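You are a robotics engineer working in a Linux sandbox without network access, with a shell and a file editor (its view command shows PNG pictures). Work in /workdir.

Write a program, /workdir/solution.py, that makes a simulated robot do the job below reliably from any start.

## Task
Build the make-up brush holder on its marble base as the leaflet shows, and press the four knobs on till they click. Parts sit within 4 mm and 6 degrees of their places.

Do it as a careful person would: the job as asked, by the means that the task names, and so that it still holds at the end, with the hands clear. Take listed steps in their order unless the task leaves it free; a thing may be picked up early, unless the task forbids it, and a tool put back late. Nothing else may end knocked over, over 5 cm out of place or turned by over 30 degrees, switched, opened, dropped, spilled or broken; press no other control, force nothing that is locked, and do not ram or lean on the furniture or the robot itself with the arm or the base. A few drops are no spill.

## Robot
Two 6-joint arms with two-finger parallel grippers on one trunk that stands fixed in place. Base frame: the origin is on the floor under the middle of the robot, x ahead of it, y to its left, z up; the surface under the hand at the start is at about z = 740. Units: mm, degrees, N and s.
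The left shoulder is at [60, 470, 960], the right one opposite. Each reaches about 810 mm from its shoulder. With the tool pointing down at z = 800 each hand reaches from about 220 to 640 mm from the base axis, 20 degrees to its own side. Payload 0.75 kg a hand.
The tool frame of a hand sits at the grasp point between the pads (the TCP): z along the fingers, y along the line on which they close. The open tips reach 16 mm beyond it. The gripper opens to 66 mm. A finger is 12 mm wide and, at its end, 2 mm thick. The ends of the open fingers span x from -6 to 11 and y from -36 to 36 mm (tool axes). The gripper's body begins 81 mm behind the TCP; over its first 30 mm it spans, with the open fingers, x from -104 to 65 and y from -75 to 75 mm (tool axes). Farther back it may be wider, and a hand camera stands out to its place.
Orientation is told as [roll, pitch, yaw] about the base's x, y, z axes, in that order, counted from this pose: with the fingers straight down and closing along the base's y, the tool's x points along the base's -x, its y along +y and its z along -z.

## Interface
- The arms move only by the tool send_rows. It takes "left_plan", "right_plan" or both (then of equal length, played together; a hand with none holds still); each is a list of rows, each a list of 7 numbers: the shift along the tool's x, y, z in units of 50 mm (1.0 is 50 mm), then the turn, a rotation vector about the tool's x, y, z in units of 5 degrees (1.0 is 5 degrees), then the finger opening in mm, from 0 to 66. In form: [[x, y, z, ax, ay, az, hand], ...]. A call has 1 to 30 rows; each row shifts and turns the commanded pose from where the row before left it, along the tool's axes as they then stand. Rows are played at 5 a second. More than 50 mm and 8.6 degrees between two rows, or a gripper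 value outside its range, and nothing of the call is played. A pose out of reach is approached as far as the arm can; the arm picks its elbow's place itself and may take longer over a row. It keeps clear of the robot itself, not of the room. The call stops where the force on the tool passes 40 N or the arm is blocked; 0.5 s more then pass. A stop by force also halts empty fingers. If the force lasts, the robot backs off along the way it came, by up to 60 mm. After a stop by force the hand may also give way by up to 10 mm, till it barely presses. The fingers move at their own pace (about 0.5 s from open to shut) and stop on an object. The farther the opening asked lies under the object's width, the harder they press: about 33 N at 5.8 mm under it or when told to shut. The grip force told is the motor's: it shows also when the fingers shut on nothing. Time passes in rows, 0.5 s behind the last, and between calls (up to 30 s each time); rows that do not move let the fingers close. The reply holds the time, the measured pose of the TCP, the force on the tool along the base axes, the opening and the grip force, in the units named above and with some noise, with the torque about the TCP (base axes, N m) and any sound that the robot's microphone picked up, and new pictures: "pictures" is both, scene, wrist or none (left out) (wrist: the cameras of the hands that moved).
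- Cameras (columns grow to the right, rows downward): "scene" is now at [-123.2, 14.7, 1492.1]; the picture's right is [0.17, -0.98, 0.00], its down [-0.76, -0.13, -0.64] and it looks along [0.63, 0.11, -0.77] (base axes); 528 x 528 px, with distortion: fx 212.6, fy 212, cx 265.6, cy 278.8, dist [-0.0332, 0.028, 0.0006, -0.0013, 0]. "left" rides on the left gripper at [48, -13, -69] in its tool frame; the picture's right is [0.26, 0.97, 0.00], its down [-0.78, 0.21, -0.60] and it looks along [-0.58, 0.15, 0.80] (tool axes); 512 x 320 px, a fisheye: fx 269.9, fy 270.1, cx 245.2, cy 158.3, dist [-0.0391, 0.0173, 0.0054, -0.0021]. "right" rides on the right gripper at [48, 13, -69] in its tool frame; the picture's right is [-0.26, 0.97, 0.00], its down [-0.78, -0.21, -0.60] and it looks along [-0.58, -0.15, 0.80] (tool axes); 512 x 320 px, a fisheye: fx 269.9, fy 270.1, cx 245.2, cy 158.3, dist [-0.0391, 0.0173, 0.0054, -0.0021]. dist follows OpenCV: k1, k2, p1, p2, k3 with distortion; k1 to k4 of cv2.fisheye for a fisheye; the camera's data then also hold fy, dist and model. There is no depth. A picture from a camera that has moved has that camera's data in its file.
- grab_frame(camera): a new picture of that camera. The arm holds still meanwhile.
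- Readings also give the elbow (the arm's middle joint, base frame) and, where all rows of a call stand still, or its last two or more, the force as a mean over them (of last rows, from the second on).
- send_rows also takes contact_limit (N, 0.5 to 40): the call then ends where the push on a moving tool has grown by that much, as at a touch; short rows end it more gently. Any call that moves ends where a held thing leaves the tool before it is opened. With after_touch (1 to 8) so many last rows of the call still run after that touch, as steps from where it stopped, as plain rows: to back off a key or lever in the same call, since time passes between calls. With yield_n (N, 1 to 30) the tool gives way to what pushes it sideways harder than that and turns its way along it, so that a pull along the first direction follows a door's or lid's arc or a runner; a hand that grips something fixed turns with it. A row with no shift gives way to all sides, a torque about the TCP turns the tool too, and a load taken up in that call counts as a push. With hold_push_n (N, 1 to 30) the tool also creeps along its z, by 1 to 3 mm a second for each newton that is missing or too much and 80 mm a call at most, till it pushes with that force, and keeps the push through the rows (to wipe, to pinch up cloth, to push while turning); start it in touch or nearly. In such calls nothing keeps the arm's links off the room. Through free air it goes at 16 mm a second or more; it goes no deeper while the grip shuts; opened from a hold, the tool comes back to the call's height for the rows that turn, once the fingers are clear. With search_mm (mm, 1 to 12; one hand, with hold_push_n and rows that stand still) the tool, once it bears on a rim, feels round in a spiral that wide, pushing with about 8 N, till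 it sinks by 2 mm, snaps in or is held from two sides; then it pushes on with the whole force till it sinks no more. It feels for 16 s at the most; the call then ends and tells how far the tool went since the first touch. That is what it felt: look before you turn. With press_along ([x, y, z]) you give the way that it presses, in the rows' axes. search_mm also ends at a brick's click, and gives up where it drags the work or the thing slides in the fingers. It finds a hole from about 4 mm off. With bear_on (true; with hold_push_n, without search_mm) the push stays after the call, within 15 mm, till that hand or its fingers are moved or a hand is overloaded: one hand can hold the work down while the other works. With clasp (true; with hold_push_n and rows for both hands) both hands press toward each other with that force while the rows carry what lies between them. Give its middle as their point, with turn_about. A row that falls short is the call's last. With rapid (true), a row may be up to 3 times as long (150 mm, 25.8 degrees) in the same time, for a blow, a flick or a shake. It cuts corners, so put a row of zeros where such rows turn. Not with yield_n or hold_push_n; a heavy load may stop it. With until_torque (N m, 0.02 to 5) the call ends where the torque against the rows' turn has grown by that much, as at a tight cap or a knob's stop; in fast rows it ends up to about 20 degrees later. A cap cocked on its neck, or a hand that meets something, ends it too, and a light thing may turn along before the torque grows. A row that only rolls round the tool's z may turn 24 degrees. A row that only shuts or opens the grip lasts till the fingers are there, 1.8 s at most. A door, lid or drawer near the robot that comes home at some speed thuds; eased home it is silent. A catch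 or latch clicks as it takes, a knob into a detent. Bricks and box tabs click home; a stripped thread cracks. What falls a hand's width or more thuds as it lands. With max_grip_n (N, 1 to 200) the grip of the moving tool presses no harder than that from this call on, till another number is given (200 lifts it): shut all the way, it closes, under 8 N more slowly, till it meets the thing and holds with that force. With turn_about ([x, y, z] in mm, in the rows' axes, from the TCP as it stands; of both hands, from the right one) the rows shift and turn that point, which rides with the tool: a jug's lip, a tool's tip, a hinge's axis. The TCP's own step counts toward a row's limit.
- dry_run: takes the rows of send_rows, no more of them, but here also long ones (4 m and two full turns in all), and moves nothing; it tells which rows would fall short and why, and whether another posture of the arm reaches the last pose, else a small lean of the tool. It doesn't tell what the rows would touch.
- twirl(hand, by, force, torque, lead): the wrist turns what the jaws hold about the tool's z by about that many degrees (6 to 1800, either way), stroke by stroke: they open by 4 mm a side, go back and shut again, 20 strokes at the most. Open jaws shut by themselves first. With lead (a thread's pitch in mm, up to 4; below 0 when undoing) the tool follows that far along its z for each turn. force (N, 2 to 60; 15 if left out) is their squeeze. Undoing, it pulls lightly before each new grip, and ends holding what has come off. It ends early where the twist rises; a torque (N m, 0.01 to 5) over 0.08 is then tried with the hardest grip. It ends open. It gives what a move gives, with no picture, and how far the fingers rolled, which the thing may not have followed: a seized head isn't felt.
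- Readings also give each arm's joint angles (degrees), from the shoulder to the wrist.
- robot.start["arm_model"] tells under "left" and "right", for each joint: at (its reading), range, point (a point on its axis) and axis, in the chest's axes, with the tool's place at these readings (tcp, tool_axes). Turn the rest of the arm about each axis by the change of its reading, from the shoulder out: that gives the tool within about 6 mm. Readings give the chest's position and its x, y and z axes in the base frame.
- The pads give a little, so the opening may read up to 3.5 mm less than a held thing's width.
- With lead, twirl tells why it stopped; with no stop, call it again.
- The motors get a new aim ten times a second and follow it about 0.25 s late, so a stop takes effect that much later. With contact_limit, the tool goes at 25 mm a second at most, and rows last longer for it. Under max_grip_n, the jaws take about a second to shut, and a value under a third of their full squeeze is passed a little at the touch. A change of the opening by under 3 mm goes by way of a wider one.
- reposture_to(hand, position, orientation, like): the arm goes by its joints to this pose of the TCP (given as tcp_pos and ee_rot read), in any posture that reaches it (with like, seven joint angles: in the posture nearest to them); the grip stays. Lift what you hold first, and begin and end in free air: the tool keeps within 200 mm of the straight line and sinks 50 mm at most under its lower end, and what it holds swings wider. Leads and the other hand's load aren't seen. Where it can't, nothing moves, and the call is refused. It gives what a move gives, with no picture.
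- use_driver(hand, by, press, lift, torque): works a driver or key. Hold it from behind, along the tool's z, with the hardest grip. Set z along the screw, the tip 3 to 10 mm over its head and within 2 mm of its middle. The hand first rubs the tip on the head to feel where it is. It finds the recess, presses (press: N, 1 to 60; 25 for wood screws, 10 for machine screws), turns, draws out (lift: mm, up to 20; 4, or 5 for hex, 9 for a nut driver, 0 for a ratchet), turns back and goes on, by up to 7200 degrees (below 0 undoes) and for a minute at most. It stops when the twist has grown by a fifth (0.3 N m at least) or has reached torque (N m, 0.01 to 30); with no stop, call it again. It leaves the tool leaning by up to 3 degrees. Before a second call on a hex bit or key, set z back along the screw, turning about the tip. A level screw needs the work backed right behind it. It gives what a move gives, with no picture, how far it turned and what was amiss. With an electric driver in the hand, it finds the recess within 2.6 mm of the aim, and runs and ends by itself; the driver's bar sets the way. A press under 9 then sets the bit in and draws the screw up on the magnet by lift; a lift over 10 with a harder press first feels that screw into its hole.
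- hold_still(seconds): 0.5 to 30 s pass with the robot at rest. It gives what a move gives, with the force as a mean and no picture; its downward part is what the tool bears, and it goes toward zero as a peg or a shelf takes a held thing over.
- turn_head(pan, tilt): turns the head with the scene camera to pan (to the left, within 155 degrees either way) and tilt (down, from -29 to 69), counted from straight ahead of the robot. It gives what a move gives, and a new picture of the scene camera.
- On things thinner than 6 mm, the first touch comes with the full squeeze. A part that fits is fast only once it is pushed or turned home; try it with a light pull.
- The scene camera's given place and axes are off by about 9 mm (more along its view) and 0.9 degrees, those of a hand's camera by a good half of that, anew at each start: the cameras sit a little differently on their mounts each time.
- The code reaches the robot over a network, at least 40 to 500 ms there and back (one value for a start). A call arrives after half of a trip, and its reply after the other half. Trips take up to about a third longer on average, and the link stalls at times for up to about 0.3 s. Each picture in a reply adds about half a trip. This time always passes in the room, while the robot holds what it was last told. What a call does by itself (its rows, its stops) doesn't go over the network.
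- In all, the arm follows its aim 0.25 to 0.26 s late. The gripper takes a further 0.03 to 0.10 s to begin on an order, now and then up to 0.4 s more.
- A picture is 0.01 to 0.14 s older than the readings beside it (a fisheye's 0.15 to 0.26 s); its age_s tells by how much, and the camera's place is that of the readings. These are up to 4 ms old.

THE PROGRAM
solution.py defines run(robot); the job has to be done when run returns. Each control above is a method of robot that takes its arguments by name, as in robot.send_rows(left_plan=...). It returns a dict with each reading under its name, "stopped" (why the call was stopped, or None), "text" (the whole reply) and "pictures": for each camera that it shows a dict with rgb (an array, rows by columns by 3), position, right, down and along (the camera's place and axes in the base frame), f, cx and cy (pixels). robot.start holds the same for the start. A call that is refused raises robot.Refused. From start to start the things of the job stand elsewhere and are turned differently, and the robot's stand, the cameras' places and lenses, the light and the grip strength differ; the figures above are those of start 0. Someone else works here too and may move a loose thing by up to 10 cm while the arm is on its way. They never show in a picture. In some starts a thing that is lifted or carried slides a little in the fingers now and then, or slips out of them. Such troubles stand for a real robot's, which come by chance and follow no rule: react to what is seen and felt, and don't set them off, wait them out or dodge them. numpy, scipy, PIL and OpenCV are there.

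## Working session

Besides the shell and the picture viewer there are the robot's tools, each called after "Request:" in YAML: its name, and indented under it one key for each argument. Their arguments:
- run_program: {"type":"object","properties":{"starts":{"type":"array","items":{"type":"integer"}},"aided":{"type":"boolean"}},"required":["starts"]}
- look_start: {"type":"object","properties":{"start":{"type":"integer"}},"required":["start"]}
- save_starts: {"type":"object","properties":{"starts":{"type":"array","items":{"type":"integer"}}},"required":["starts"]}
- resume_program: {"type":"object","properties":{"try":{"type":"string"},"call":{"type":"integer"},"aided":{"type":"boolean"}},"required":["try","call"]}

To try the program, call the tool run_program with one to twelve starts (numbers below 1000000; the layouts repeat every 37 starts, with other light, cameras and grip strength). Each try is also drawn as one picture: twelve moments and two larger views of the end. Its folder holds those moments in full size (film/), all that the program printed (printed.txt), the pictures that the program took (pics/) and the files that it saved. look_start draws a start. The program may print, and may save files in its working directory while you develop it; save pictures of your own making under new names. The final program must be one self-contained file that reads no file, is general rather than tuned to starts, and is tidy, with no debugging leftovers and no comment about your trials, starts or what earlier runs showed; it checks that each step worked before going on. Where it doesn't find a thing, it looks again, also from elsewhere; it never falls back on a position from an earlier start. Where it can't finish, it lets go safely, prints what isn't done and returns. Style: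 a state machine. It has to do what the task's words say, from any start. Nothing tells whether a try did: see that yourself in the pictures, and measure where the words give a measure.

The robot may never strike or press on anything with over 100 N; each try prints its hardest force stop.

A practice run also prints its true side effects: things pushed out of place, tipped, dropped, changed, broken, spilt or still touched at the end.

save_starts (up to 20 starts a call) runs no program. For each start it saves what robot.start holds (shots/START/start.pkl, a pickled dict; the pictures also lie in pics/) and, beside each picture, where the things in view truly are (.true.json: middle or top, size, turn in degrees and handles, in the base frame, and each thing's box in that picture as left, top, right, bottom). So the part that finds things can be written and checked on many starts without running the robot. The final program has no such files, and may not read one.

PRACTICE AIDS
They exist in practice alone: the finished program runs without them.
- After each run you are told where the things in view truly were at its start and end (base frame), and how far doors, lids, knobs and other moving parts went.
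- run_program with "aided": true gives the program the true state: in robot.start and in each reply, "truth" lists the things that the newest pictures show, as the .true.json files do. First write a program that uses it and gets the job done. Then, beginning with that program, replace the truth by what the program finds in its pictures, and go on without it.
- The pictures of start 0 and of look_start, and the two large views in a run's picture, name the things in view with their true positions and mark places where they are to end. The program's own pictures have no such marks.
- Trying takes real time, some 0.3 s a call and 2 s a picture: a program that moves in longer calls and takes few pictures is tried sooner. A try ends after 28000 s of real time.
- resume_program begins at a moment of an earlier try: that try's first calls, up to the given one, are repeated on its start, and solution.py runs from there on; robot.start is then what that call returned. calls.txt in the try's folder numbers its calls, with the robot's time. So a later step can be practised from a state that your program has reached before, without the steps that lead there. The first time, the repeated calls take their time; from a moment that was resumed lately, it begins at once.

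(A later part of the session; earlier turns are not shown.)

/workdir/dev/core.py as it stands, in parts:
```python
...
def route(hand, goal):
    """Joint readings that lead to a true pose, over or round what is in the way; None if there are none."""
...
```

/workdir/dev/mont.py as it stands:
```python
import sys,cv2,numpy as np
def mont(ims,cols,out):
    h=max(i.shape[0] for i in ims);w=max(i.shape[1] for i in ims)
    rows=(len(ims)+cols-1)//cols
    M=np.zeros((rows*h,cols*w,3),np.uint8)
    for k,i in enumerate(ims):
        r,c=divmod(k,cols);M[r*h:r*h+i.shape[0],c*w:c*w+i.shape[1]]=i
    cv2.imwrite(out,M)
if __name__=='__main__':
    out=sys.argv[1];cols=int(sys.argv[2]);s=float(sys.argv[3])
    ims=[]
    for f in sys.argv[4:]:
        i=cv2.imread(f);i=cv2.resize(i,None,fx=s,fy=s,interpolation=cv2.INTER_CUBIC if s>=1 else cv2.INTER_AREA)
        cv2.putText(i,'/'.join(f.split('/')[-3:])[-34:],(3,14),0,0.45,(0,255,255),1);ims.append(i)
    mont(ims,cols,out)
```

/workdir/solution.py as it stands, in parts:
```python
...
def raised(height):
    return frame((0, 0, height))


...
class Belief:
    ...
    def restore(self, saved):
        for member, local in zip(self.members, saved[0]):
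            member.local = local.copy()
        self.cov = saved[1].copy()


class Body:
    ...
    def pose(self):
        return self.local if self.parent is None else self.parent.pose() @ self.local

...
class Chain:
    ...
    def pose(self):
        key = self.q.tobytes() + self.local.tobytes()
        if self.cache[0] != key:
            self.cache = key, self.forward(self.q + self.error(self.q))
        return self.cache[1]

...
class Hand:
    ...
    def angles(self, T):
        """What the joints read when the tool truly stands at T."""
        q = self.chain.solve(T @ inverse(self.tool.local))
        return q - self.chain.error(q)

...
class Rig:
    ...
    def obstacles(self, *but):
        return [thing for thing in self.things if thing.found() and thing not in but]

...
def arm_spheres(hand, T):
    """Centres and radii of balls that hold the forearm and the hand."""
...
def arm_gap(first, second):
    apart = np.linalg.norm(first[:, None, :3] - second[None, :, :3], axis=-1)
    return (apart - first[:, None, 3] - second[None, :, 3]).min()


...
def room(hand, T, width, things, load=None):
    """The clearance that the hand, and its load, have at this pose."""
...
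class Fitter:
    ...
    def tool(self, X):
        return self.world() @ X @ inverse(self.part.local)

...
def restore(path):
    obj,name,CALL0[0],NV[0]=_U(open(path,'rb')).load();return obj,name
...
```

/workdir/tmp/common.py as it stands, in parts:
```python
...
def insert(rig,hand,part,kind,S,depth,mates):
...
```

```bash
cd /workdir && grep -E "left at|VARIANT" runs/018_start*/log.txt | awk -F: '{if(c[$1]++<3)print}' | cut -c10-120; grep -v "==" runs/018_start2/log.txt | head -40 | cut -c1-170; awk '/pick post/,/recover/' runs/018_start4/log.txt | head -8| cut -c1-170
```

```text
start1/log.txt:VARIANT 30 1.6
start1/log.txt:   left at [  0.4  -0.1   0.2 -18.9   0.1   0. ]
start1/log.txt:   left at [-0.   0.1 -0.4  0.2 -0.1 -0.1]
start19/log.txt:VARIANT 30 1.6
start19/log.txt:   left at [-0.1  0.1 -0.3  0.3 -0.   0.1]
start19/log.txt:   left at [ 0.1 -0.   0.2 -0.2  0.1  0.1]
start2/log.txt:VARIANT 20 1.6
start3/log.txt:VARIANT 30 0
start3/log.txt:   left at [  0.3  -0.1   0.3 -19.2   0.   -0.1]
start3/log.txt:   left at [ 0.1  0.2 -0.8 -0.1 -0.  -0. ]
start4/log.txt:VARIANT 20 1.6
start4/log.txt:   left at [  0.    0.1   0.  -19.3  -0.1  -0. ]
start4/log.txt:   left at [-0.1  0.  -0.3  0.2 -0.2  0.1]
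start5/log.txt:VARIANT 30 0
start5/log.txt:   left at [  0.3  -0.2   0.3 -19.5   0.   -0. ]
start5/log.txt:   left at [-0.  -0.  -0.5  0.  -0.5 -0. ]
VARIANT 20 1.6
calib True 0.93
   locate v0 marble base False
   locate v0 board False
   locate v0 rack True l:0.55/48 [409.7 254.6 740. ] -11
[6 6s] note_knobs [302.  73.]
   locate v1 marble base True l:0.91/52 [417.5 136.4 756.9] 177
   locate v1 board False
[9 10s] note_knobs [302.  68.] [504.  74.] [ 416. -303.]
calib True 0.90
   locate v2 board True r:0.69/28 [ 465.2 -109.   740. ] 3
[13 13s] note_knobs [302.  68.] [504.  74.] [ 421. -306.]
[16 16s] note_knobs [305.  69.] [504.  74.] [ 421. -306.]
[16 16s] pick knob right [305.2  69.3 740. ] tilt 25
       v4 knob  r:0.52/4 r:0.52/4; knob  r:0.60/4;
[34 44s] move_knob [229.1 -71.9 740. ]
       v6 marbl  l:0.91/23; marbl  l!0.15/21 l:0.58/20;
   locate v8 marble base False
[50 76s] note_knobs [227. -70.] [504.  74.] [ 421. -306.] [559.  -4.]
[50 76s] slide_base left goal [270.  90.] 178
   locate v9 marble base False
[53 80s] note_knobs [227. -70.] [504.  74.] [ 421. -306.] [559.  -4.]
   locate v10 marble base False
[56 83s] note_knobs [227. -70.] [507.  79.] [ 421. -306.] [560.  -5.]
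   locate v11 marble base False
[60 92s] note_knobs [227. -70.] [507.  79.] [ 424. -302.] [560.  -5.]
   locate v12 marble base False
[63 96s] note_knobs [227. -70.] [507.  79.] [ 424. -302.] [560.  -7.]
   locate v13 marble base False
[66 99s] note_knobs [227. -70.] [508.  79.] [ 424. -301.] [560.  -7.]
   locate v14 marble base False
[69 102s] note_knobs [227. -70.] [508.  79.] [ 425. -301.] [560.  -7.]
   locate v15 marble base False
[72 107s] note_knobs [227. -70.] [508.  81.] [ 425. -298.] [560.  -3.]
   locate v16 marble base False
[75 111s] note_knobs [227. -70.] [508.  81.] [ 425. -298.] [560.  -3.]
   locate v17 marble base False
[78 114s] note_knobs [227. -70.] [507.  81.] [ 425. -298.] [560.  -3.]
   locate v18 marble base False
[81 119s] note_knobs [227. -70.] [507.  81.] [ 425. -298.] [560.  -3.]
[114 153s] pick post right [429.1 -88.6 751.9] tilt 39
       v33 post  r:0.80/15; post  r:0.70/16;
[125 175s] == carry
[127 178s] TROUBLE Trouble('no free way for the right arm')
[127 178s] == recover
```

```bash
cd /workdir && cat > tmp/ck.py <<'E'
import sys,os,glob,pickle;sys.path.insert(0,'/workdir')
os.chdir('/workdir/tmp')
import solution as S
from solution import *
class Fake:
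    Refused=type('Refused',(Exception,),{})
    def dry_run(self,**k):return {'text':'every row is in reach'}
S.ROBOT[0]=Fake()
def load(run,n):
    fs=sorted(glob.glob(f'/workdir/runs/{run}/ck_*.pkl'));f=[f for f in fs if int(f[-8:-4])<=n][-1]
    b,name=S.restore(f);print(f[-11:],name);return b
E
cat > tmp/t20.py <<'E'
from ck import *
print([ (j['range']) for j in pickle.load(open('/workdir/shots/0/start.pkl','rb'))['arm_model']['right']['joints']] if 'joints' in pickle.load(open('/workdir/shots/0/start.pkl','rb'))['arm_model']['right'] else pickle.load(open('/workdir/shots/0/start.pkl','rb'))['arm_model']['right'].keys())
for run,n in(('018_start4',125),('018_start1',121),('018_start3',167),('018_start19',194)):
    b=load(run,n);f=b.fitter;h=f.hand;o=f.watcher
    G=f.tool(raised(f.kind.entry+12));th=b.rig.obstacles(h.load)
    print(h.pose()[:3,3],G[:3,3],h.chain.q,h.angles(G),o.pose()[:3,3])
    for T in(h.pose(),G):print([(t.name,round(room(h,T,h.width,[t],h.load),1)) for t in th if room(h,T,h.width,[t],h.load)<20],arm_gap(arm_spheres(h,T),arm_spheres(o,o.pose())))
E
python tmp/t20.py; python dev/mont.py tmp/a.png 3 0.55 runs/018_start2/v00[678].jpg runs/018_start19/v02[2-4].jpg; grep -A3 "pick post" runs/018_start19/log.txt | head -12 | cut -c1-150;  grep -A2 "pick knob" runs/018_start5/log.txt | cut -c1-150 | head -40
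```

```text
dict_keys(['at', 'range', 'point', 'axis', 'slides', 'tcp', 'tool_axes'])
ck_0125.pkl carry
[428.1 -86.  890.5] [429.3  81.2 859. ] [ 57.5  28.6  91.  -46.3  49.   90. ] [ 52.9  47.   63.5  18.3  32.9 -25. ] [327.  221.3 847.7]
[] 146.42109749415155
[('marble base', np.float64(12.0))] 53.88564309836616
ck_0110.pkl fetch
[85 120s] pick post left [ 253.9 -184.3  752.2] tilt 39
       v25 post ABSENT l!0.03/12 l!0.03/12;
[88 126s] TROUBLE Trouble('the post is not where it was')
[88 126s] == recover
--
[98 144s] pick post left [ 254.3 -184.5  752. ] tilt 39
       v29 post ABSENT l!0.03/12 l!0.07/11;
[103 156s] TROUBLE Trouble('the post is not where it was')
[103 156s] == recover
--
[113 176s] pick post left [ 254.2 -184.5  752. ] tilt 39
       v33 post ABSENT l!0.03/12 l!0.07/11;
[414 615s] pick knob right [ 467.9 -316.3  740. ] tilt 32
       v123 knob hid r!0.18/4 r!0.04/5;
[418 627s] TROUBLE Trouble('the knob is not where it was')
--
[421 633s] pick knob right [ 479.4 -308.1  740. ] tilt 32
       v125 knob  r:0.64/4; knob  r:0.65/5;
[431 650s] == carry
--
[449 675s] pick knob right [ 611.1 -182.9  740. ] tilt 25
       v135 knob  r:0.59/7; knob  r:0.57/7;
[462 694s] == carry
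--
[478 715s] pick knob left [583.9 105.2 740. ] tilt 32
       v145 knob ABSENT l!0.06/6 l!0.06/7;
[481 722s] TROUBLE Trouble('the knob is not where it was')
--
[484 726s] pick knob left [591.2 123.4 740. ] tilt 32
       v147 knob ABSENT l!0.29/6 l!0.30/6;
[487 730s] TROUBLE Trouble('the knob is not where it was')
--
[490 734s] pick knob left [591.2 124.2 740. ] tilt 32
       v149 knob ABSENT l!0.28/6 l!0.29/6;
[493 738s] TROUBLE Trouble('the knob is not where it was')
--
[496 742s] pick knob left [590.1 123.2 740. ] tilt 32
       v151 knob ABSENT l!0.29/6 l!0.29/6;
[499 746s] TROUBLE Trouble('the knob is not where it was')
--
[502 750s] pick knob left [592.5 123.4 740. ] tilt 32
       v153 knob ABSENT l!0.29/6 l!0.29/6;
[505 754s] TROUBLE Trouble('the knob is not where it was')
--
[508 758s] pick knob left [590.6 124.  740. ] tilt 32
       v155 knob ABSENT l!0.28/6 l!0.30/6;
[511 762s] TROUBLE Trouble('the knob is not where it was')
--
[514 766s] pick knob left [591.5 123.8 740. ] tilt 32
       v157 knob  l:0.30/6 l!0.32/6; knob  l:0.35/7 l!0.37/7;
[525 781s] == carryTraceback (most recent call last):
  File "/workdir/tmp/t20.py", line 4, in <module>
    b=load(run,n);f=b.fitter;h=f.hand;o=f.watcher
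                               ^^^^^^
AttributeError: 'NoneType' object has no attribute 'hand'
```

View /workdir/tmp/a.png

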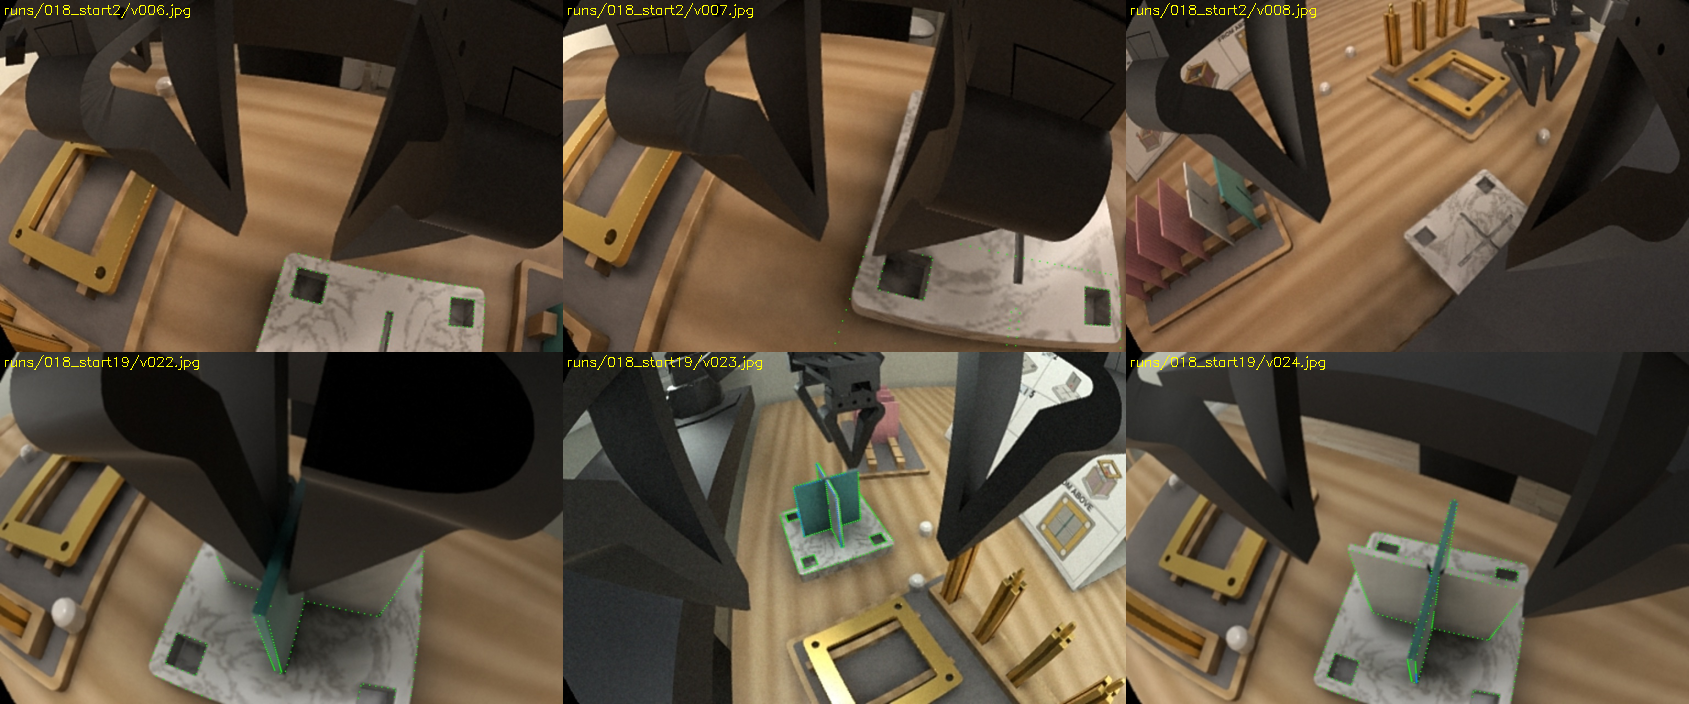

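```bash
cd /workdir && grep -c "dry run refused" runs/018_start*/log.txt | tr '\n' ' '; cat > tmp/t20.py <<'E'
from ck import *
print(pickle.load(open('/workdir/shots/0/start.pkl','rb'))['arm_model']['right']['range'])
for run,n in(('018_start4',125),('018_start1',123),('018_start3',169),('018_start19',196)):
    b=load(run,n);f=b.fitter;h=f.hand;o=f.watcher
    G=f.tool(raised(f.kind.entry+12));th=b.rig.obstacles(h.load)
    print(h.pose()[:3,3],G[:3,3],h.chain.q,h.angles(G),o.pose()[:3,3])
    for T in(h.pose(),G):print([(t.name,round(room(h,T,h.width,[t],h.load),1)) for t in th if room(h,T,h.width,[t],h.load)<20],arm_gap(arm_spheres(h,T),arm_spheres(o,o.pose())))
    p=route(h,G);print(p and len(p))
    if p:print(np.array(p)[::3])
E
python tmp/t20.py; python dev/mont.py tmp/a.png 2 0.7 runs/018_start5/v149.jpg runs/018_start5/v158.jpg
```

```text
runs/018_start1/log.txt:0 runs/018_start19/log.txt:0 runs/018_start2/log.txt:0 runs/018_start3/log.txt:0 runs/018_start4/log.txt:0 runs/018_start5/log.txt:0 [[-175.0, 175.0], [-104.0, 70.0], [0.0, 0.0], [2.0, 178.0], [-175.0, 175.0], [-105.0, 126.0], [-175.0, 175.0]]
ck_0125.pkl carry
[428.1 -86.  890.5] [429.3  81.2 859. ] [ 57.5  28.6  91.  -46.3  49.   90. ] [ 52.9  47.   63.5  18.3  32.9 -25. ] [327.  221.3 847.7]
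[] 146.42109749415155
[('marble base', np.float64(12.0))] 53.88564309836616
None
ck_0122.pkl recover
[488.9 -22.4 895.1] [284.4 164.8 857.8] [ 57.   44.5  62.2 -43.8  56.4  72.3] [ 73.4  49.7  59.2 -15.4  34.3  15.9] [285.5 327.1 878.3]
[] 207.00594601587989
[('marble base', np.float64(12.0))] 25.354120826084696
None
ck_0168.pkl recover
[ 536.4 -139.6  889.1] [363.  108.8 859.3] [ 25.   39.5  68.9  34.8  59.4 -71.8] [61.  47.2 60.5  6.9 40.  -4.1] [270.6 269.5 848.4]
[] 360.4531549831578
[('marble base', np.float64(12.0))] 57.20933709902073
None
ck_0195.pkl recover
[ 445.1 -125.7  888.9] [359.9 116.6 858.5] [  29.2   32.4   85.6   40.3   63.4 -101.2] [ 56.5  52.7  53.3  30.8  51.4 -61.6] [ 301.8  337.6 1020.4]
[] 381.1994288102123
[('marble base', np.float64(12.0)), ('post', np.float64(15.9))] 144.49327788073256
None
```

View /workdir/tmp/a.png

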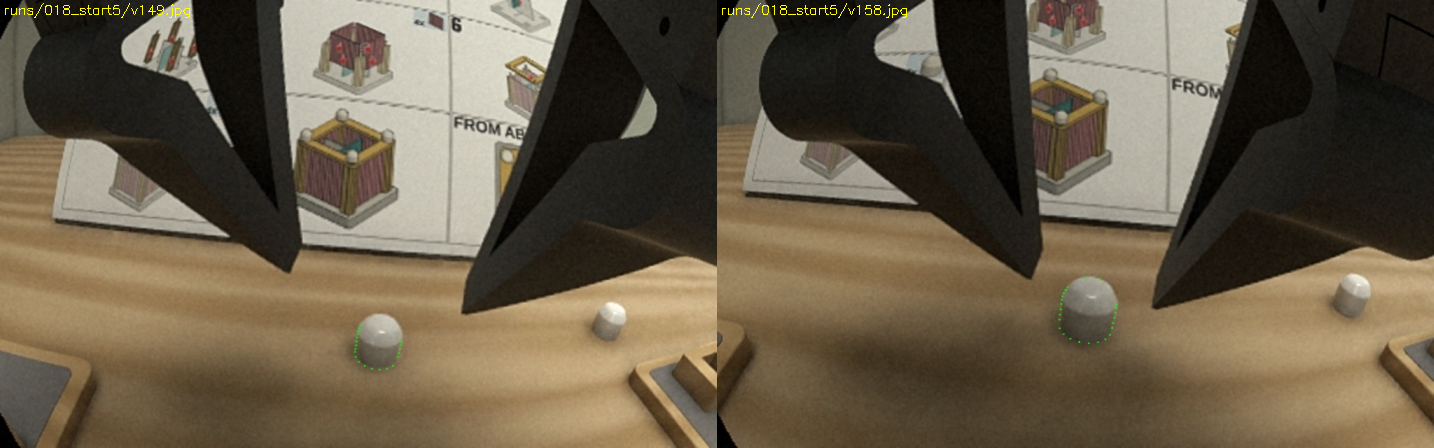

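```bash
cd /workdir && awk '/release post 1/{c++} c>=3' runs/018_start5/log.txt | grep -v "== \(survey\|place_base\|fetch\|check\|carry\)" | awk '/release pink/{n++} n<1 || n>=4' | awk '/release knob/{exit} {print}' | cut -c1-175 | sed 's/  */ /g' | grep -v "^ v.*pink .*pink" | head -90
```

```text
[188 284s] == release post 1
 v51 marbl l:0.86/27 r:0.86/30; post l:0.69/13 r:0.67/18;
 left at [ 0.1 0.1 0.2 0.2 0. -0.3]
[193 290s] pick post right [ 532.5 -200.7 752. ] tilt 0
 v53 post r:0.55/15; post r:0.56/18;
 v55 marbl l:0.86/27 r:0.76/21; post l:0.65/7 r:0.70/15;
[206 314s] look [ 0.1 -0.5 24. 0.7 1. -0.3] [0.2 0.2 0.4]
[206 314s] == seat post 0
[211 319s] hover [-3.1 5. 16.8 6. 5.9 -0. ]
[212 320s] press [-2.3 5.7 11.9 6.5 5.6 0.1]
[213 321s] press [ 0.1 4.9 11.9 6.1 5.6 0.6]
[214 322s] press [ 2.4 3.4 11.2 6. 5.2 0.7]
[215 323s] press [ 4.6 -2.6 10.2 5.3 5. 0.3]
 v57 marbl l:0.82/25 r:0.60/20; post l:0.63/7 r:0.47/17 l:0.67/7 r:0.52/16;
[216 324s] look [ 0.8 -1.8 11.2 5.9 7.2 -0.3] [0.3 0.2 0.5]
[216 324s] == seat post 1
[217 325s] press [ 1.8 -0.8 19.1 5.9 6.9 -0.2]
[222 330s] hover [-2.9 3.6 16.7 6.2 6. 0.1]
[223 331s] press [-3.4 2.7 12.2 6.1 6. 0.2]
[224 332s] press [ 3.6 2.3 11.2 6.1 5.5 0.5]
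[225 333s] press [ 4.9 -0.2 11. 5.7 5.3 0.1]
 v59 marbl l:0.78/25 r:0.60/20; post l:0.30/7 r!0.24/17 l:0.63/8 r:0.64/17;
[226 334s] look [-5.2 -0.7 10.9 5.3 14.3 0.3] [0.3 0.2 0.4]
[226 334s] == seat post 2
[227 335s] press [-3.4 -1.2 16.8 5.3 14.1 0.3]
[228 337s] hover [-2.9 -4.6 15.5 -5.7 5.9 0.1]
[229 339s] press [-2.2 -3.9 10. -5.8 5.9 0.3]
[230 340s] press [ 2.1 -0.2 9.1 -5.9 5.9 0.1]
[231 340s] press [ 2.6 1.1 5.4 -5.6 5.7 0.1]
[232 342s] press [ 2.9 1.4 4.2 -2.6 2.9 -0.2]
[233 345s] press [ 1.1 0.7 -2. -0. -0.1 -0.1]
 v61 marbl l:0.82/23 r:0.75/21; post l:0.64/5 r:0.53/14;
[234 346s] look [-1. 0.1 -2.5 -0.5 1.9 -0.1] [0.5 0.2 0.3]
[234 346s] == release post 3
 v63 marbl l:0.85/24 r:0.74/21; post l:0.69/9 r:0.71/18;
 left at [-0. -0.3 0.1 0.3 -0.1 -0.3]
[239 352s] pick pink pane left [485.8 333.2 752.7] tilt 0
 v67 marbl r:0.83/27 l:0.60/21; pink r:0.50/10 l:0.57/9; post r:0.54/18 l:0.64/7; post r:0.82/17 l:0.44/3;
[252 377s] look [ 1.8 -1.3 109.9 -0.3 0.5 0.5] [0.5 0.3 0.3] [ 0.2 0. 0.1 -0.1 0.1 -0.5] [-0.1 -0.3 0.2 0. -0.1 -0.3]
[252 377s] == seat pink pane 0
[254 380s] hover [ -0.1 -0.7 104.3 -0.1 -0.1 0.6]
[256 382s] hover [ 0.3 -0.1 89. 0.1 -3.1 0.4]
 v69 marbl r:0.83/27 l:0.52/17; pink r:0.63/9 l:0.61/9; post r:0.55/17 l:0.60/8; post r:0.77/17 l:0.45/3;
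[257 383s] look [ 0.6 0. 89.2 0.1 -3.4 0.6] [0.4 0.3 0.3] [ 0.2 0. 0.2 -0.4 0.2 -0.4] [-0. -0.3 0.2 0.1 -0. -0.4]
[262 387s] hover [ 0.5 1.4 89. 0.3 -3. 0.7]
[263 389s] press [ 1.1 0.1 83. 0.2 -3. 0.6]
[264 392s] press [ 0.1 0.9 81. 0.2 0. 0.8]
[265 395s] press [ 1.1 -1. 82.6 -0.2 -4.4 0.7]
[266 399s] press [ 0.2 1.7 80.4 0.3 -0. 1.5]
[267 401s] press [-0.3 -1.2 60.2 -0.2 0.1 0.3]
 v71 marbl r:0.81/27 l:0.51/17; pink r:0.63/8 l:0.51/8; post r:0.57/16 l:0.55/10; post r:0.73/17 l!0.00/0;
[268 402s] look [-0.2 -1.3 59.8 -0.2 0.3 0. ] [0.5 0.3 0.3] [ 0.2 -0. 0.3 -0.5 -0.1 -0.2] [-0.1 -0.2 0.2 -0.4 -0.2 -0.6]
[269 403s] press [ 0.5 -1.4 42.4 -0.4 0.2 0. ]
[270 405s] press [ 0.6 -0.8 24.9 -0.4 0.2 -0.2]
[271 406s] press [ 0.5 -1.2 7.7 -0.5 0.1 -0. ]
[272 408s] press [ 0.7 2.1 -0.5 0.2 0.1 0. ]
 v73 marbl r:0.77/19 l:0.51/12; pink r!0.22/4 l!0.00/1 r:0.42/4 l!0.00/1 r!0.39/4 l!0.00/1; post r:0.76/9 l:0.54/18; post r:0.77/17 l!0.00/0;
[273 408s] look [-0.5 1.9 2.9 0.2 1. -0.1] [2.2 0.4 0.6] [ 0. 0.1 0.5 1.1 -0.2 -0.7] [-0.2 -0.2 0.2 0.3 -0.1 -0.8]
[380 564s] == release pink pane 1
 v111 marbl r:0.86/18 l:0.65/20; pink r!0.00/1 l:0.67/9;
 left at [-0. -0.2 -0. 0.2 0.1 -0.1]
[385 571s] pick top frame right [432.9 -60.7 761. ] tilt 0
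 v113 top r:0.84/26; top r:0.83/23;
 v115 marbl l:0.71/18 r:0.33/9; top l:0.73/47 r:0.68/19; post l:0.67/23 r!0.00/0; post l:0.63/18 r:0.57/16; post l:0.58/9 r!0.00/0; post l:0.61/8 r!0.00/1;
[399 596s] look [ 0.9 -0.1 25.2 -0.6 0.4 -0.2] [0.2 0.2 0.2] [-0.3 -0.2 0.2 0.2 0. -0.1] [ 0.1 0.2 0.4 0.1 0.1 -0.3]
[399 596s] == seat top frame 0
[402 599s] hover [-0.6 -0.2 19.8 -0.1 -0.2 0.1]
 v117 marbl l:0.74/18 r:0.33/9; top l:0.74/47 r:0.65/19; post l:0.65/23 r!0.00/0; post l:0.59/17 r:0.55/15; post l:0.57/7 r!0.00/0; post l:0.63/9 r!0.00/1;
[403 600s] look [-0.6 -0.4 19.9 -0.1 -0.2 0.1] [0.2 0.2 0.2] [-0.3 -0.2 0.2 0.3 -0.1 -0. ] [ 0.1 0.1 0.5 -0.1 0. -0.4]
[406 603s] hover [-0.5 -0.2 20.8 0.1 0.1 -0. ]
[407 605s] press [-1.1 -0.2 11.9 0.2 -0.2 0. ]
[408 607s] press [ 0.1 0.6 1.3 0.3 -0.2 -0. ]
 v119 marbl l:0.71/18 r:0.38/5; top l:0.72/46 r:0.69/19; post l:0.66/16 r!0.00/0; post l:0.72/11 r:0.51/7; post l:0.48/5 r!0.00/0 l:0.49/5 r!0.00/0; post l:0.47/5 
[409 608s] look [ 0.3 0.7 1.1 -0. -0. -0.1] [0.2 0.2 0.2] [-0.3 -0.2 0.2 0.1 -0.1 -0. ] [ 0.1 0. 0.5 -0.3 0.1 -0.4]
[409 608s] == release top frame 1
 v121 marbl l:0.71/18 r!0.27/10 l:0.71/18 r!0.27/10 l:0.71/18 r!0.27/10; top l:0.75/51 r:0.69/24;
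 left at [ 0.8 1. 0.9 -0. 0. -0. ]
[414 615s] pick knob right [ 467.9 -316.3 740. ] tilt 32
 v123 knob hid r!0.18/4 r!0.04/5;
[418 627s] TROUBLE Trouble('the knob is not where it was')
[418 627s] == recover
[421 633s] note_knobs [584. 105.] [ 479. -308.] [ 611. -183.] [590. -17.]
[421 633s] pick knob right [ 479.4 -308.1 740. ] tilt 32
 v125 knob r:0.64/4; knob r:0.65/5;
 v127 marbl l:0.69/18 r!0.00/0; knob hid l!0.00/1 r!0.28/3 l!0.00/1 r!0.25/3 l!0.00/1 r!0.24/3; top l:0.71/28 r:0.69/21;
[434 656s] look [ 2.9 0.7 22.5 -0.1 -0.3 -0.5] [0.7 2.3 2.2] [ 0.9 0.8 0.9 -0. 0. -0.1]
[434 656s] == seat knob 0
[437 659s] hover [ 0.4 1.4 12.6 0. 0.1 0. ]
 v129 marbl l:0.68/18 r!0.00/0; knob l!0.00/1 r:0.34/3 l!0.00/1 r!0.36/3 l!0.00/1 r!0.36/3; top l:0.69/25 r:0.67/20;
[438 660s] look [ 0.6 0.5 12. -0.9 0.2 -0.1] [0.5 0.9 0.5] [ 0.9 0.5 0.8 -0.1 0. -0.2]
```

```bash
cd /workdir; wc -l src/*; cat src/a_geom.py src/b_shapes.py
```

```text
  151 src/a_geom.py
  254 src/b_shapes.py
  358 src/c_filter.py
  121 src/ca_find.py
  180 src/d_hand.py
  175 src/e_plan.py
  129 src/f_parts.py
  313 src/g_fit.py
  394 src/h_job.py
 2075 total
"""Builds the make-up brush holder: dividers, posts, panes, frame and knobs on the marble base."""
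import heapq
import itertools

import cv2
import numpy as np
from scipy.spatial.transform import Rotation

# ---------------------------------------------------------------- geometry

TABLE_Z = 740.0
DOWN = np.diag([-1.0, 1.0, -1.0])
UP = np.array([0.0, 0.0, 1.0])
RAD = np.pi / 180


def turn(vec):
    """Rotation matrix of a rotation vector in degrees."""
    return cv2.Rodrigues(np.asarray(vec, float) * RAD)[0]


def turn_of(R):
    """Rotation vector, in degrees, of a rotation matrix."""
    return Rotation.from_matrix(R).as_rotvec(degrees=True)


def frame(pos=(0, 0, 0), R=None, yaw=0.0):
    T = np.eye(4)
    T[:3, :3] = turn([0, 0, yaw]) if R is None else R
    T[:3, 3] = pos
    return T


def inverse(T):
    return frame(-T[:3, :3].T @ T[:3, 3], T[:3, :3].T)


def apply(T, points):
    return np.asarray(points, float) @ T[:3, :3].T + T[:3, 3]


def twist(v):
    return frame(v[:3], turn(v[3:6]))


def twist_of(T):
    return np.r_[T[:3, 3], turn_of(T[:3, :3])]


def shifted(T, d):
    return frame(T[:3, 3] + d, T[:3, :3])


def about(point, vec):
    """A turn about a point."""
    return frame(point, turn(vec)) @ frame(-np.asarray(point, float))


def raised(height):
    return frame((0, 0, height))


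def gap(A, B):
    """Shift and turn, along the world's axes, that take pose A to pose B."""
    return np.r_[B[:3, 3] - A[:3, 3], turn_of(B[:3, :3] @ A[:3, :3].T)]


def nudged(T, v):
    return frame(T[:3, 3] + v[:3], turn(v[3:6]) @ T[:3, :3])


def adjoint(T):
    """Maps a small twist in the frame T (mm, degrees) to the outer frame."""
    R, A = T[:3, :3], np.zeros((6, 6))
    A[:3, :3] = A[3:, 3:] = R
    A[:3, 3:] = np.cross(T[:3, 3], R.T).T * RAD
    return A


def norm(v):
    return float(np.linalg.norm(v))


def unit(v):
    v = np.asarray(v, float)
    return v / (np.linalg.norm(v, axis=-1, keepdims=True) + 1e-12)


def wrap(angle, period=360.0):
    return (angle + period / 2) % period - period / 2


def yaw_of(T):
    return np.degrees(np.arctan2(T[1, 0] - T[0, 1], T[0, 0] + T[1, 1]))


def lean_of(T):
    return np.degrees(np.arccos(np.clip(T[2, 2], -1, 1)))


def bearing(v):
    return np.degrees(np.arctan2(v[1], v[0]))


def hand_axes(heading, tilt=0.0):
    """Tool pointing down, its camera looking along heading, the fingers tilted that way."""
    return turn([0, 0, heading]) @ turn([0, -tilt, 0]) @ DOWN


def read_pose(reply, side):
    R = Rotation.from_euler("xyz", reply[side + "_ee_rot"], degrees=True).as_matrix()
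    return frame(reply[side + "_tcp_pos"], R @ DOWN)


def camera_pose(pic):
    u, _, v = np.linalg.svd(np.c_[pic["right"], pic["down"], pic["along"]])
    return frame(pic["position"], u @ v)


def project(pic, P):
    """Pixels of points given in the camera's frame."""
    k = pic["dist"]
    if pic["model"] == "fisheye":
        r = np.hypot(P[..., 0], P[..., 1]) + 1e-9
        t = np.minimum(np.arctan2(r, P[..., 2]), 1.6)
        s = t * t
        d = t * (1 + s * (k[0] + s * (k[1] + s * (k[2] + s * k[3])))) / r
        x, y = d * P[..., 0], d * P[..., 1]
    else:
        z = np.maximum(P[..., 2], 1e-3)
        a, b = P[..., 0] / z, P[..., 1] / z
        s = np.minimum(a * a + b * b, 4.0)
        d = 1 + s * (k[0] + s * (k[1] + s * k[4]))
        x = a * d + 2 * k[2] * a * b + k[3] * (s + 2 * a * a)
        y = b * d + 2 * k[3] * a * b + k[2] * (s + 2 * b * b)
    return np.stack([pic["f"] * x + pic["cx"], pic["fy"] * y + pic["cy"]], -1)


def rays(pic, uv):
    """Unit rays, in the camera's frame, through pixels."""
    K = np.array([[pic["f"], 0, pic["cx"]], [0, pic["fy"], pic["cy"]], [0, 0, 1.0]])
    uv = np.asarray(uv, float).reshape(-1, 1, 2)
    undo = cv2.fisheye.undistortPoints if pic["model"] == "fisheye" else cv2.undistortPoints
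    xy = undo(uv, K, np.asarray(pic["dist"], float)).reshape(-1, 2)
    return unit(np.c_[xy, np.ones(len(xy))])


def sample(image, uv, nearest=False, border=0):
    uv = uv.astype(np.float32)
    mode = cv2.INTER_NEAREST if nearest else cv2.INTER_LINEAR
    return cv2.remap(image, uv[..., 0], uv[..., 1], mode, borderValue=border)


# ---------------------------------------------------------------- shapes of the parts

# How the logarithm of (red, green, blue) changes on stepping off a material.
OFF_GOLD = (0.0, -0.7, 0.7)
OFF_PINK = (-0.5, 1.0, -0.5)
OFF_TEAL = (0.8, -0.8, 0.0)
OFF_PEARL = (0.3, -0.25, -0.35)
OFF_WHITE = (0.5, -0.05, -0.5)
OFF_GREY = (0.9, 0.0, -0.9)
OFF_BLACK = (0.6, 0.3, 0.0)
DARKER = (-0.33, -0.33, -0.33)
ANY = (0.0, 0.0, 0.0)

GOLD, PINK, GREEN, GREY, PALE, WOOD = range(6)  # the colours that are told apart

BASE_HALF, BASE_HEIGHT = 60.0, 17.0
PITCH, SOCKET_HALF, SOCKET_DEPTH = 44.0, 8.2, 11.5
GROOVE_HALF, GROOVE_WIDTH, GROOVE_DEPTH = 38.9, 3.8, 4.0
POST_HALF, POST_BODY, POST_HEIGHT, PIN_RADIUS = 7.85, 95.0, 112.0, 2.9
PLATE_HALF = 1.5
PANE_SIZE, DIVIDER_SIZE = (79.0, 83.0), (77.0, 80.0)
FRAME_HALF, FRAME_INNER, FRAME_HEIGHT, HOLE_RADIUS = 54.0, 37.0, 6.0, 3.4
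KNOB_RADIUS, KNOB_HEIGHT = 8.8, 17.7


class Shape:
    """Edge points and dots of colour of a thing, with the boxes that it fills."""

    def __init__(self, colour):
        self.colour = colour
        self.rows = np.zeros((0, 20))  # point, tangent, two face normals, two contrasts, share, step
        self.dots = np.zeros((0, 5))  # point, colour, weight
        self.boxes = []
        self.profile = None

    def edge(self, a, b, n1, n2, crease=ANY, rim=None, step=3.0, margin=1.0, worth=None):
        """A straight edge between two faces; crease is the contrast from the first to the second."""
        a, b = np.array(a, float), np.array(b, float)
        length = norm(b - a)
        count = max(1, int((length - 2 * margin) / step) + 1)
        along = np.linspace(margin, length - margin, count) if count > 1 else np.array([length / 2])
        worth = min(count, 1 + length / 30) if worth is None else worth
        rest = np.r_[unit(b - a), n1, n2, self.colour if rim is None else rim, crease, worth / count, step]
        points = a + np.outer(along, unit(b - a))
        self.rows = np.r_[self.rows, np.c_[points, np.tile(rest, (count, 1))]]

    def loop(self, corners, z, facing=1, trim=1.0, **options):
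        """The edges round a level face; corners run anticlockwise round the solid."""
        for a, b in zip(corners, np.roll(corners, -1, 0)):
            out = unit([b[1] - a[1], a[0] - b[0], 0])
            self.edge((*a, z), (*b, z), (0, 0, facing), out, margin=trim, **options)

    def ring(self, centre, radius, z, facing=1, hole=False, count=12, **options):
        angles = np.arange(count) * 2 * np.pi / count * (-1 if hole else 1)
        corners = np.c_[np.cos(angles), np.sin(angles)] * radius / np.cos(np.pi / count) + centre
        self.loop(corners, z, facing, worth=3 / count, step=9.0, trim=0.0, **options)

    def box(self, low, high):
        self.boxes.append((low, high))

    def paint(self, points, tint, weight=1.0):
        """Points that show a colour; with a weight below 0, points that do not."""
        self.dots = np.r_[self.dots, np.c_[points, np.tile((tint, weight / len(points)), (len(points), 1))]]

    def cloud(self):
        """A few points that span the part."""
        return self.rows[::1 + len(self.rows) // 90, :3]

    def seen_from(self, eye):
        """Rows of point, tangent, outward direction, contrast, share, step and a mark for rims."""
        r = self.rows
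        view = eye - r[:, :3]
        first, second = (view * r[:, 6:9]).sum(1) > 0, (view * r[:, 9:12]).sum(1) > 0
        rim = (first ^ second)[:, None]
        out = np.where(rim, r[:, 6:9] + r[:, 9:12], r[:, 9:12] - r[:, 6:9])
        rows = np.c_[r[:, :6], out, np.where(rim, r[:, 12:15], r[:, 15:18]), r[:, 18:20], rim][first | second]
        return rows if self.profile is None else np.r_[rows, self.round_rim(eye)]

    def round_rim(self, eye):
        """The outline of the turned portion, whose profile holds radius, height and slope."""
        radius, z, slope = self.profile.T
        out_r, out_z = np.cos(slope * RAD), np.sin(slope * RAD)
        c = (out_r * radius + out_z * (z - eye[2])) / (out_r * norm(eye[:2]) + 1e-9)
        keep = np.tile(abs(c) < 1, 2)
        swing = np.arccos(np.clip(c, -1, 1))
        phi = np.arctan2(eye[1], eye[0]) + np.r_[swing, -swing]
        radial = np.c_[np.cos(phi), np.sin(phi)]
        points = np.c_[radial * np.tile(radius, 2)[:, None], np.tile(z, 2)]
        normal = np.c_[radial * np.tile(out_r, 2)[:, None], np.tile(out_z, 2)]
        rest = np.tile(np.r_[self.colour, 0.3, 1.5, 1.0], (len(phi), 1))
        return np.c_[points, unit(np.cross(normal, eye - points)), normal, rest][keep]


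def rectangle(half_x, half_y, centre=(0, 0)):
    return np.array([(-half_x, -half_y), (half_x, -half_y), (half_x, half_y), (-half_x, half_y)]) + centre


def square(half, z, stops):
    """Points on the four sides of a level square."""
    side = np.array([(half, y, z) for y in stops])
    return np.concatenate([side @ turn([0, 0, 90 * k]).T for k in range(4)])


CORNERS = rectangle(PITCH, PITCH)


def base_shape():
    """Origin in the middle of the top face."""
    s = Shape(OFF_GREY)
    s.loop(rectangle(BASE_HALF, BASE_HALF), 0, trim=6.0, step=4.0, crease=DARKER)
    for corner in CORNERS:
        s.loop(rectangle(SOCKET_HALF, SOCKET_HALF, corner)[::-1], 0, crease=DARKER, rim=DARKER, step=2.5)
    w, n = GROOVE_WIDTH / 2, GROOVE_HALF
    arm = np.array([(w, -w, 0), (n, -w, 0), (n, w, 0)])
    cross = np.concatenate([arm @ turn([0, 0, 90 * k]).T for k in range(4)])[::-1, :2]
    s.loop(cross, 0, crease=DARKER, rim=DARKER, trim=1.5)
    s.box((-BASE_HALF + 1, -BASE_HALF + 1, -BASE_HEIGHT), (BASE_HALF - 1, BASE_HALF - 1, 0))
    s.paint(np.r_[square(55, 0, (-28, 0, 28, 55)), square(22, 0, (22,))], PALE, 1.0)
    s.paint(square(67, 0, (-50, -25, 0, 25, 50)), PALE, -0.8)
    s.paint(square(PITCH, 0, (PITCH,)), PALE, -0.2)
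    return s


def plate_shape(size, colour, tint, slot=None):
    """Origin in the middle of the lower edge, x along it; slot gives the heights of the cut."""
    s = Shape(colour)
    w, h, t = size[0] / 2, size[1], PLATE_HALF
    spans = [(-w, w)] if slot is None else [(-w, -4.0), (4.0, w)]
    for y in (-1, 1):
        for x in (-1, 1):
            s.edge((x * w, y * t, 0), (x * w, y * t, h), (0, y, 0), (x, 0, 0), margin=2.5)
            if slot:
                s.edge((x * 1.9, y * t, slot[0]), (x * 1.9, y * t, slot[1]), (0, y, 0), (-x, 0, 0), margin=5.0)
        for a, b in spans:
            s.edge((a, y * t, h), (b, y * t, h), (0, y, 0), (0, 0, 1), margin=2.5)
            s.edge((a, y * t, 0), (b, y * t, 0), (0, y, 0), (0, 0, -1), margin=2.5)
    for x in (-1, 1):
        s.edge((x * w, -t, h), (x * w, t, h), (x, 0, 0), (0, 0, 1), worth=0.5)
    if slot is None:
        s.box((-w, -t, 0), (w, t, h))
    else:
        s.box((-w, -t, 0), (-1.9, t, h))
        s.box((1.9, -t, 0), (w, t, h))
        s.box((-3, -t, slot[1] % h), (3, t, slot[0] or h))
    s.paint([(x, 0, z) for x in (7 - w, 10, w - 7) for z in (h - 30, h - 6)], tint)
    return s


def post_shape():
    """Origin in the middle of the foot."""
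    s = Shape(OFF_GOLD)
    a, g, top = POST_HALF, 2.0, POST_BODY
    for k in range(4):
        R = turn([0, 0, 90 * k])
        x, y = R[:, 0], R[:, 1]
        s.edge(a * (x + y), a * (x + y) + top * UP, x, y, margin=3.0)
        for side in (-1, 1):
            lip = a * x + side * g * y
            s.edge(lip, lip + top * UP, x, -side * y, crease=DARKER, rim=DARKER, margin=4.0, step=4.0, worth=2)
            for z, facing in ((0, -UP), (top, UP)):
                s.edge(lip + z * UP, a * (x + side * y) + z * UP, x, facing, step=1.5, margin=1.4, worth=0.7)
    s.profile = np.array([(PIN_RADIUS, top + z, 0) for z in (2, 4, 6, 8, 10, 12)])
    s.ring((0, 0), 1.6, POST_HEIGHT - 0.3, count=6)
    s.box((-a, -a, 0), (a, a, top))
    s.box((-2, -2, top), (2, 2, POST_HEIGHT))
    s.paint([(0, 0, z) for z in (22, 45, 68, 91)], GOLD)
    return s


def frame_shape():
    """Origin in the middle of the underside."""
    s = Shape(OFF_GOLD)
    a, b, h = FRAME_HALF, FRAME_INNER, FRAME_HEIGHT
    for z, facing in ((h, 1), (0, -1)):
        s.loop(rectangle(a, a), z, facing, trim=6.0, step=4.0)
        s.loop(rectangle(b, b)[::-1], z, facing, trim=4.0, step=4.0)
    for corner in CORNERS:
        s.ring(corner, HOLE_RADIUS, h, hole=True, crease=DARKER, rim=DARKER)
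    for low, high in (((-a, -a), (a, -b)), ((-a, b), (a, a)), ((-a, -b), (-b, b)), ((b, -b), (a, b))):
        s.box((*low, 0), (*high, h))
    s.paint(square(46, h, (-30, 0, 30)), GOLD, 2.0)
    s.paint(np.r_[square(25, h, (0,)), square(64, h, (-30, 30))], GOLD, -1.0)
    return s


def knob_shape():
    """Origin in the middle of the foot: a cylinder with a half ball on it."""
    s = Shape(OFF_PEARL)
    r, neck = KNOB_RADIUS, KNOB_HEIGHT - KNOB_RADIUS
    dome = [(r * np.cos(a * RAD), neck + r * np.sin(a * RAD), a) for a in range(3, 90, 6)]
    s.profile = np.array([(r, z, 0) for z in np.linspace(1.5, neck - 1, 4)] + dome)
    for angle in range(0, 360, 20):
        out, along = turn([0, 0, angle])[:, :2].T
        s.edge(r * out - along, r * out + along, out, -UP, worth=0.3)
    s.box((-7, -7, 0), (7, 7, 16))
    s.paint(np.r_[square(3.5, 11, (0,)), [(0, 0, 15)]], PALE, 1.0)
    s.paint(np.r_[square(19, 9, (0,)), square(14, 9, (14,))], PALE, -1.5)
    return s


def block_shape(*boxes):
    """An obstacle that is never fitted."""
    s = Shape(ANY)
    s.boxes = list(boxes)
    return s


def leaflet_shape():
    """A sheet that leans back on an easel; origin in the middle of its foot."""
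    s = block_shape(*(((15 * k - 4, -214, 0), (170, 214, 34 * k + 34)) for k in range(8)))
    lean = turn([0, 25, 0]).T
    for weight, y, z in ((1.0, 202, 9), (-1.0, 220, -12)):
        rim = [(0, v, z) for v in np.linspace(-195, 195, 14)] + [(0, v, h) for v in (-y, y) for h in range(20, 150, 30)]
        s.paint(np.array(rim) @ lean, PALE, weight)
    return s


DECK = block_shape(((-300, -620, 800), (188, 620, 835)))  # the plate that the arms stand on
RACK = block_shape(((-75, -27, 0), (75, 223, 10)), ((-31, -17, 0), (-17, 217, 29)), ((17, -17, 0), (31, 217, 29)))
BOARD = block_shape(((-172, -125, 0), (28, 125, 9)), ((-15, -112, 0), (15, 112, 22)),
                    ((-162, 20, 0), (-38, 30, 21)), ((-162, 80, 0), (-38, 90, 21)))


# One finger: x and z as in the tool's frame, y outward from its tip's inner face.
FINGER_EDGES = (((6.4, 0, 16), (-0.86, 0, 16), (0, -0.5, 1)),
                ((-1.7, 0.25, 13.6), (-23.25, 6.25, -45), (-1, -1, 0.3)),
                ((9.3, 3.1, 14), (17.7, 21.4, -28.2), (1, 1, 0.5)))
FINGER_HULLS = ([(7, 0, 16), (-1, 0, 16), (9, 2.2, 16), (-1, 2.2, 16), (19, 5, -38), (20, 25, -38),
                 (-20, 5, -38), (-20, 25, -38)],
                [(x, y, z) for y in (5, 29) for x, z in ((19, -38), (26, -45), (28, -53), (24, -60), (20, -62),
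                                                         (-26, -62), (-20, -38))],
                [(x, y, z) for x in (-26, 20) for y in (6, 32) for z in (-60, -85)])
BODY_HULLS = ([(x, y, z) for x in (-22, 22) for y in (-75, 75) for z in (-81, -110)],
              [(x, y, z) for x in (-30, 30) for y in (-32, 32) for z in (-81, -230)],
              [(x, y, z) for x in (-106, -30) for y in (-26, 26) for z in (-81, -140)],
              [(x, y, z) for x in (22, 68) for y in (-28, 28) for z in (-58, -100)])


def finger_hulls(width):
    return [(np.array(h) + (0, width / 2, 0)) * (1, side, 1) for h in FINGER_HULLS for side in (-1, 1)]


def fingers_shape(width):
    s = Shape(OFF_BLACK)
    for side in (-1, 1):
        for a, b, out in FINGER_EDGES:
            a, b = ((np.array(p) + (0, width / 2, 0)) * (1, side, 1) for p in (a, b))
            towards = unit(np.array([48, 0, -69]) - (a + b) / 2)
            across = unit(np.cross(b - a, towards))
            across *= np.sign(across @ (np.array(out) * (1, side, 1)))
            s.edge(a, b, 0.2 * across + towards, 0.2 * across - towards, step=2.0, margin=1.8, worth=norm(b - a) / 7)
    return s
```

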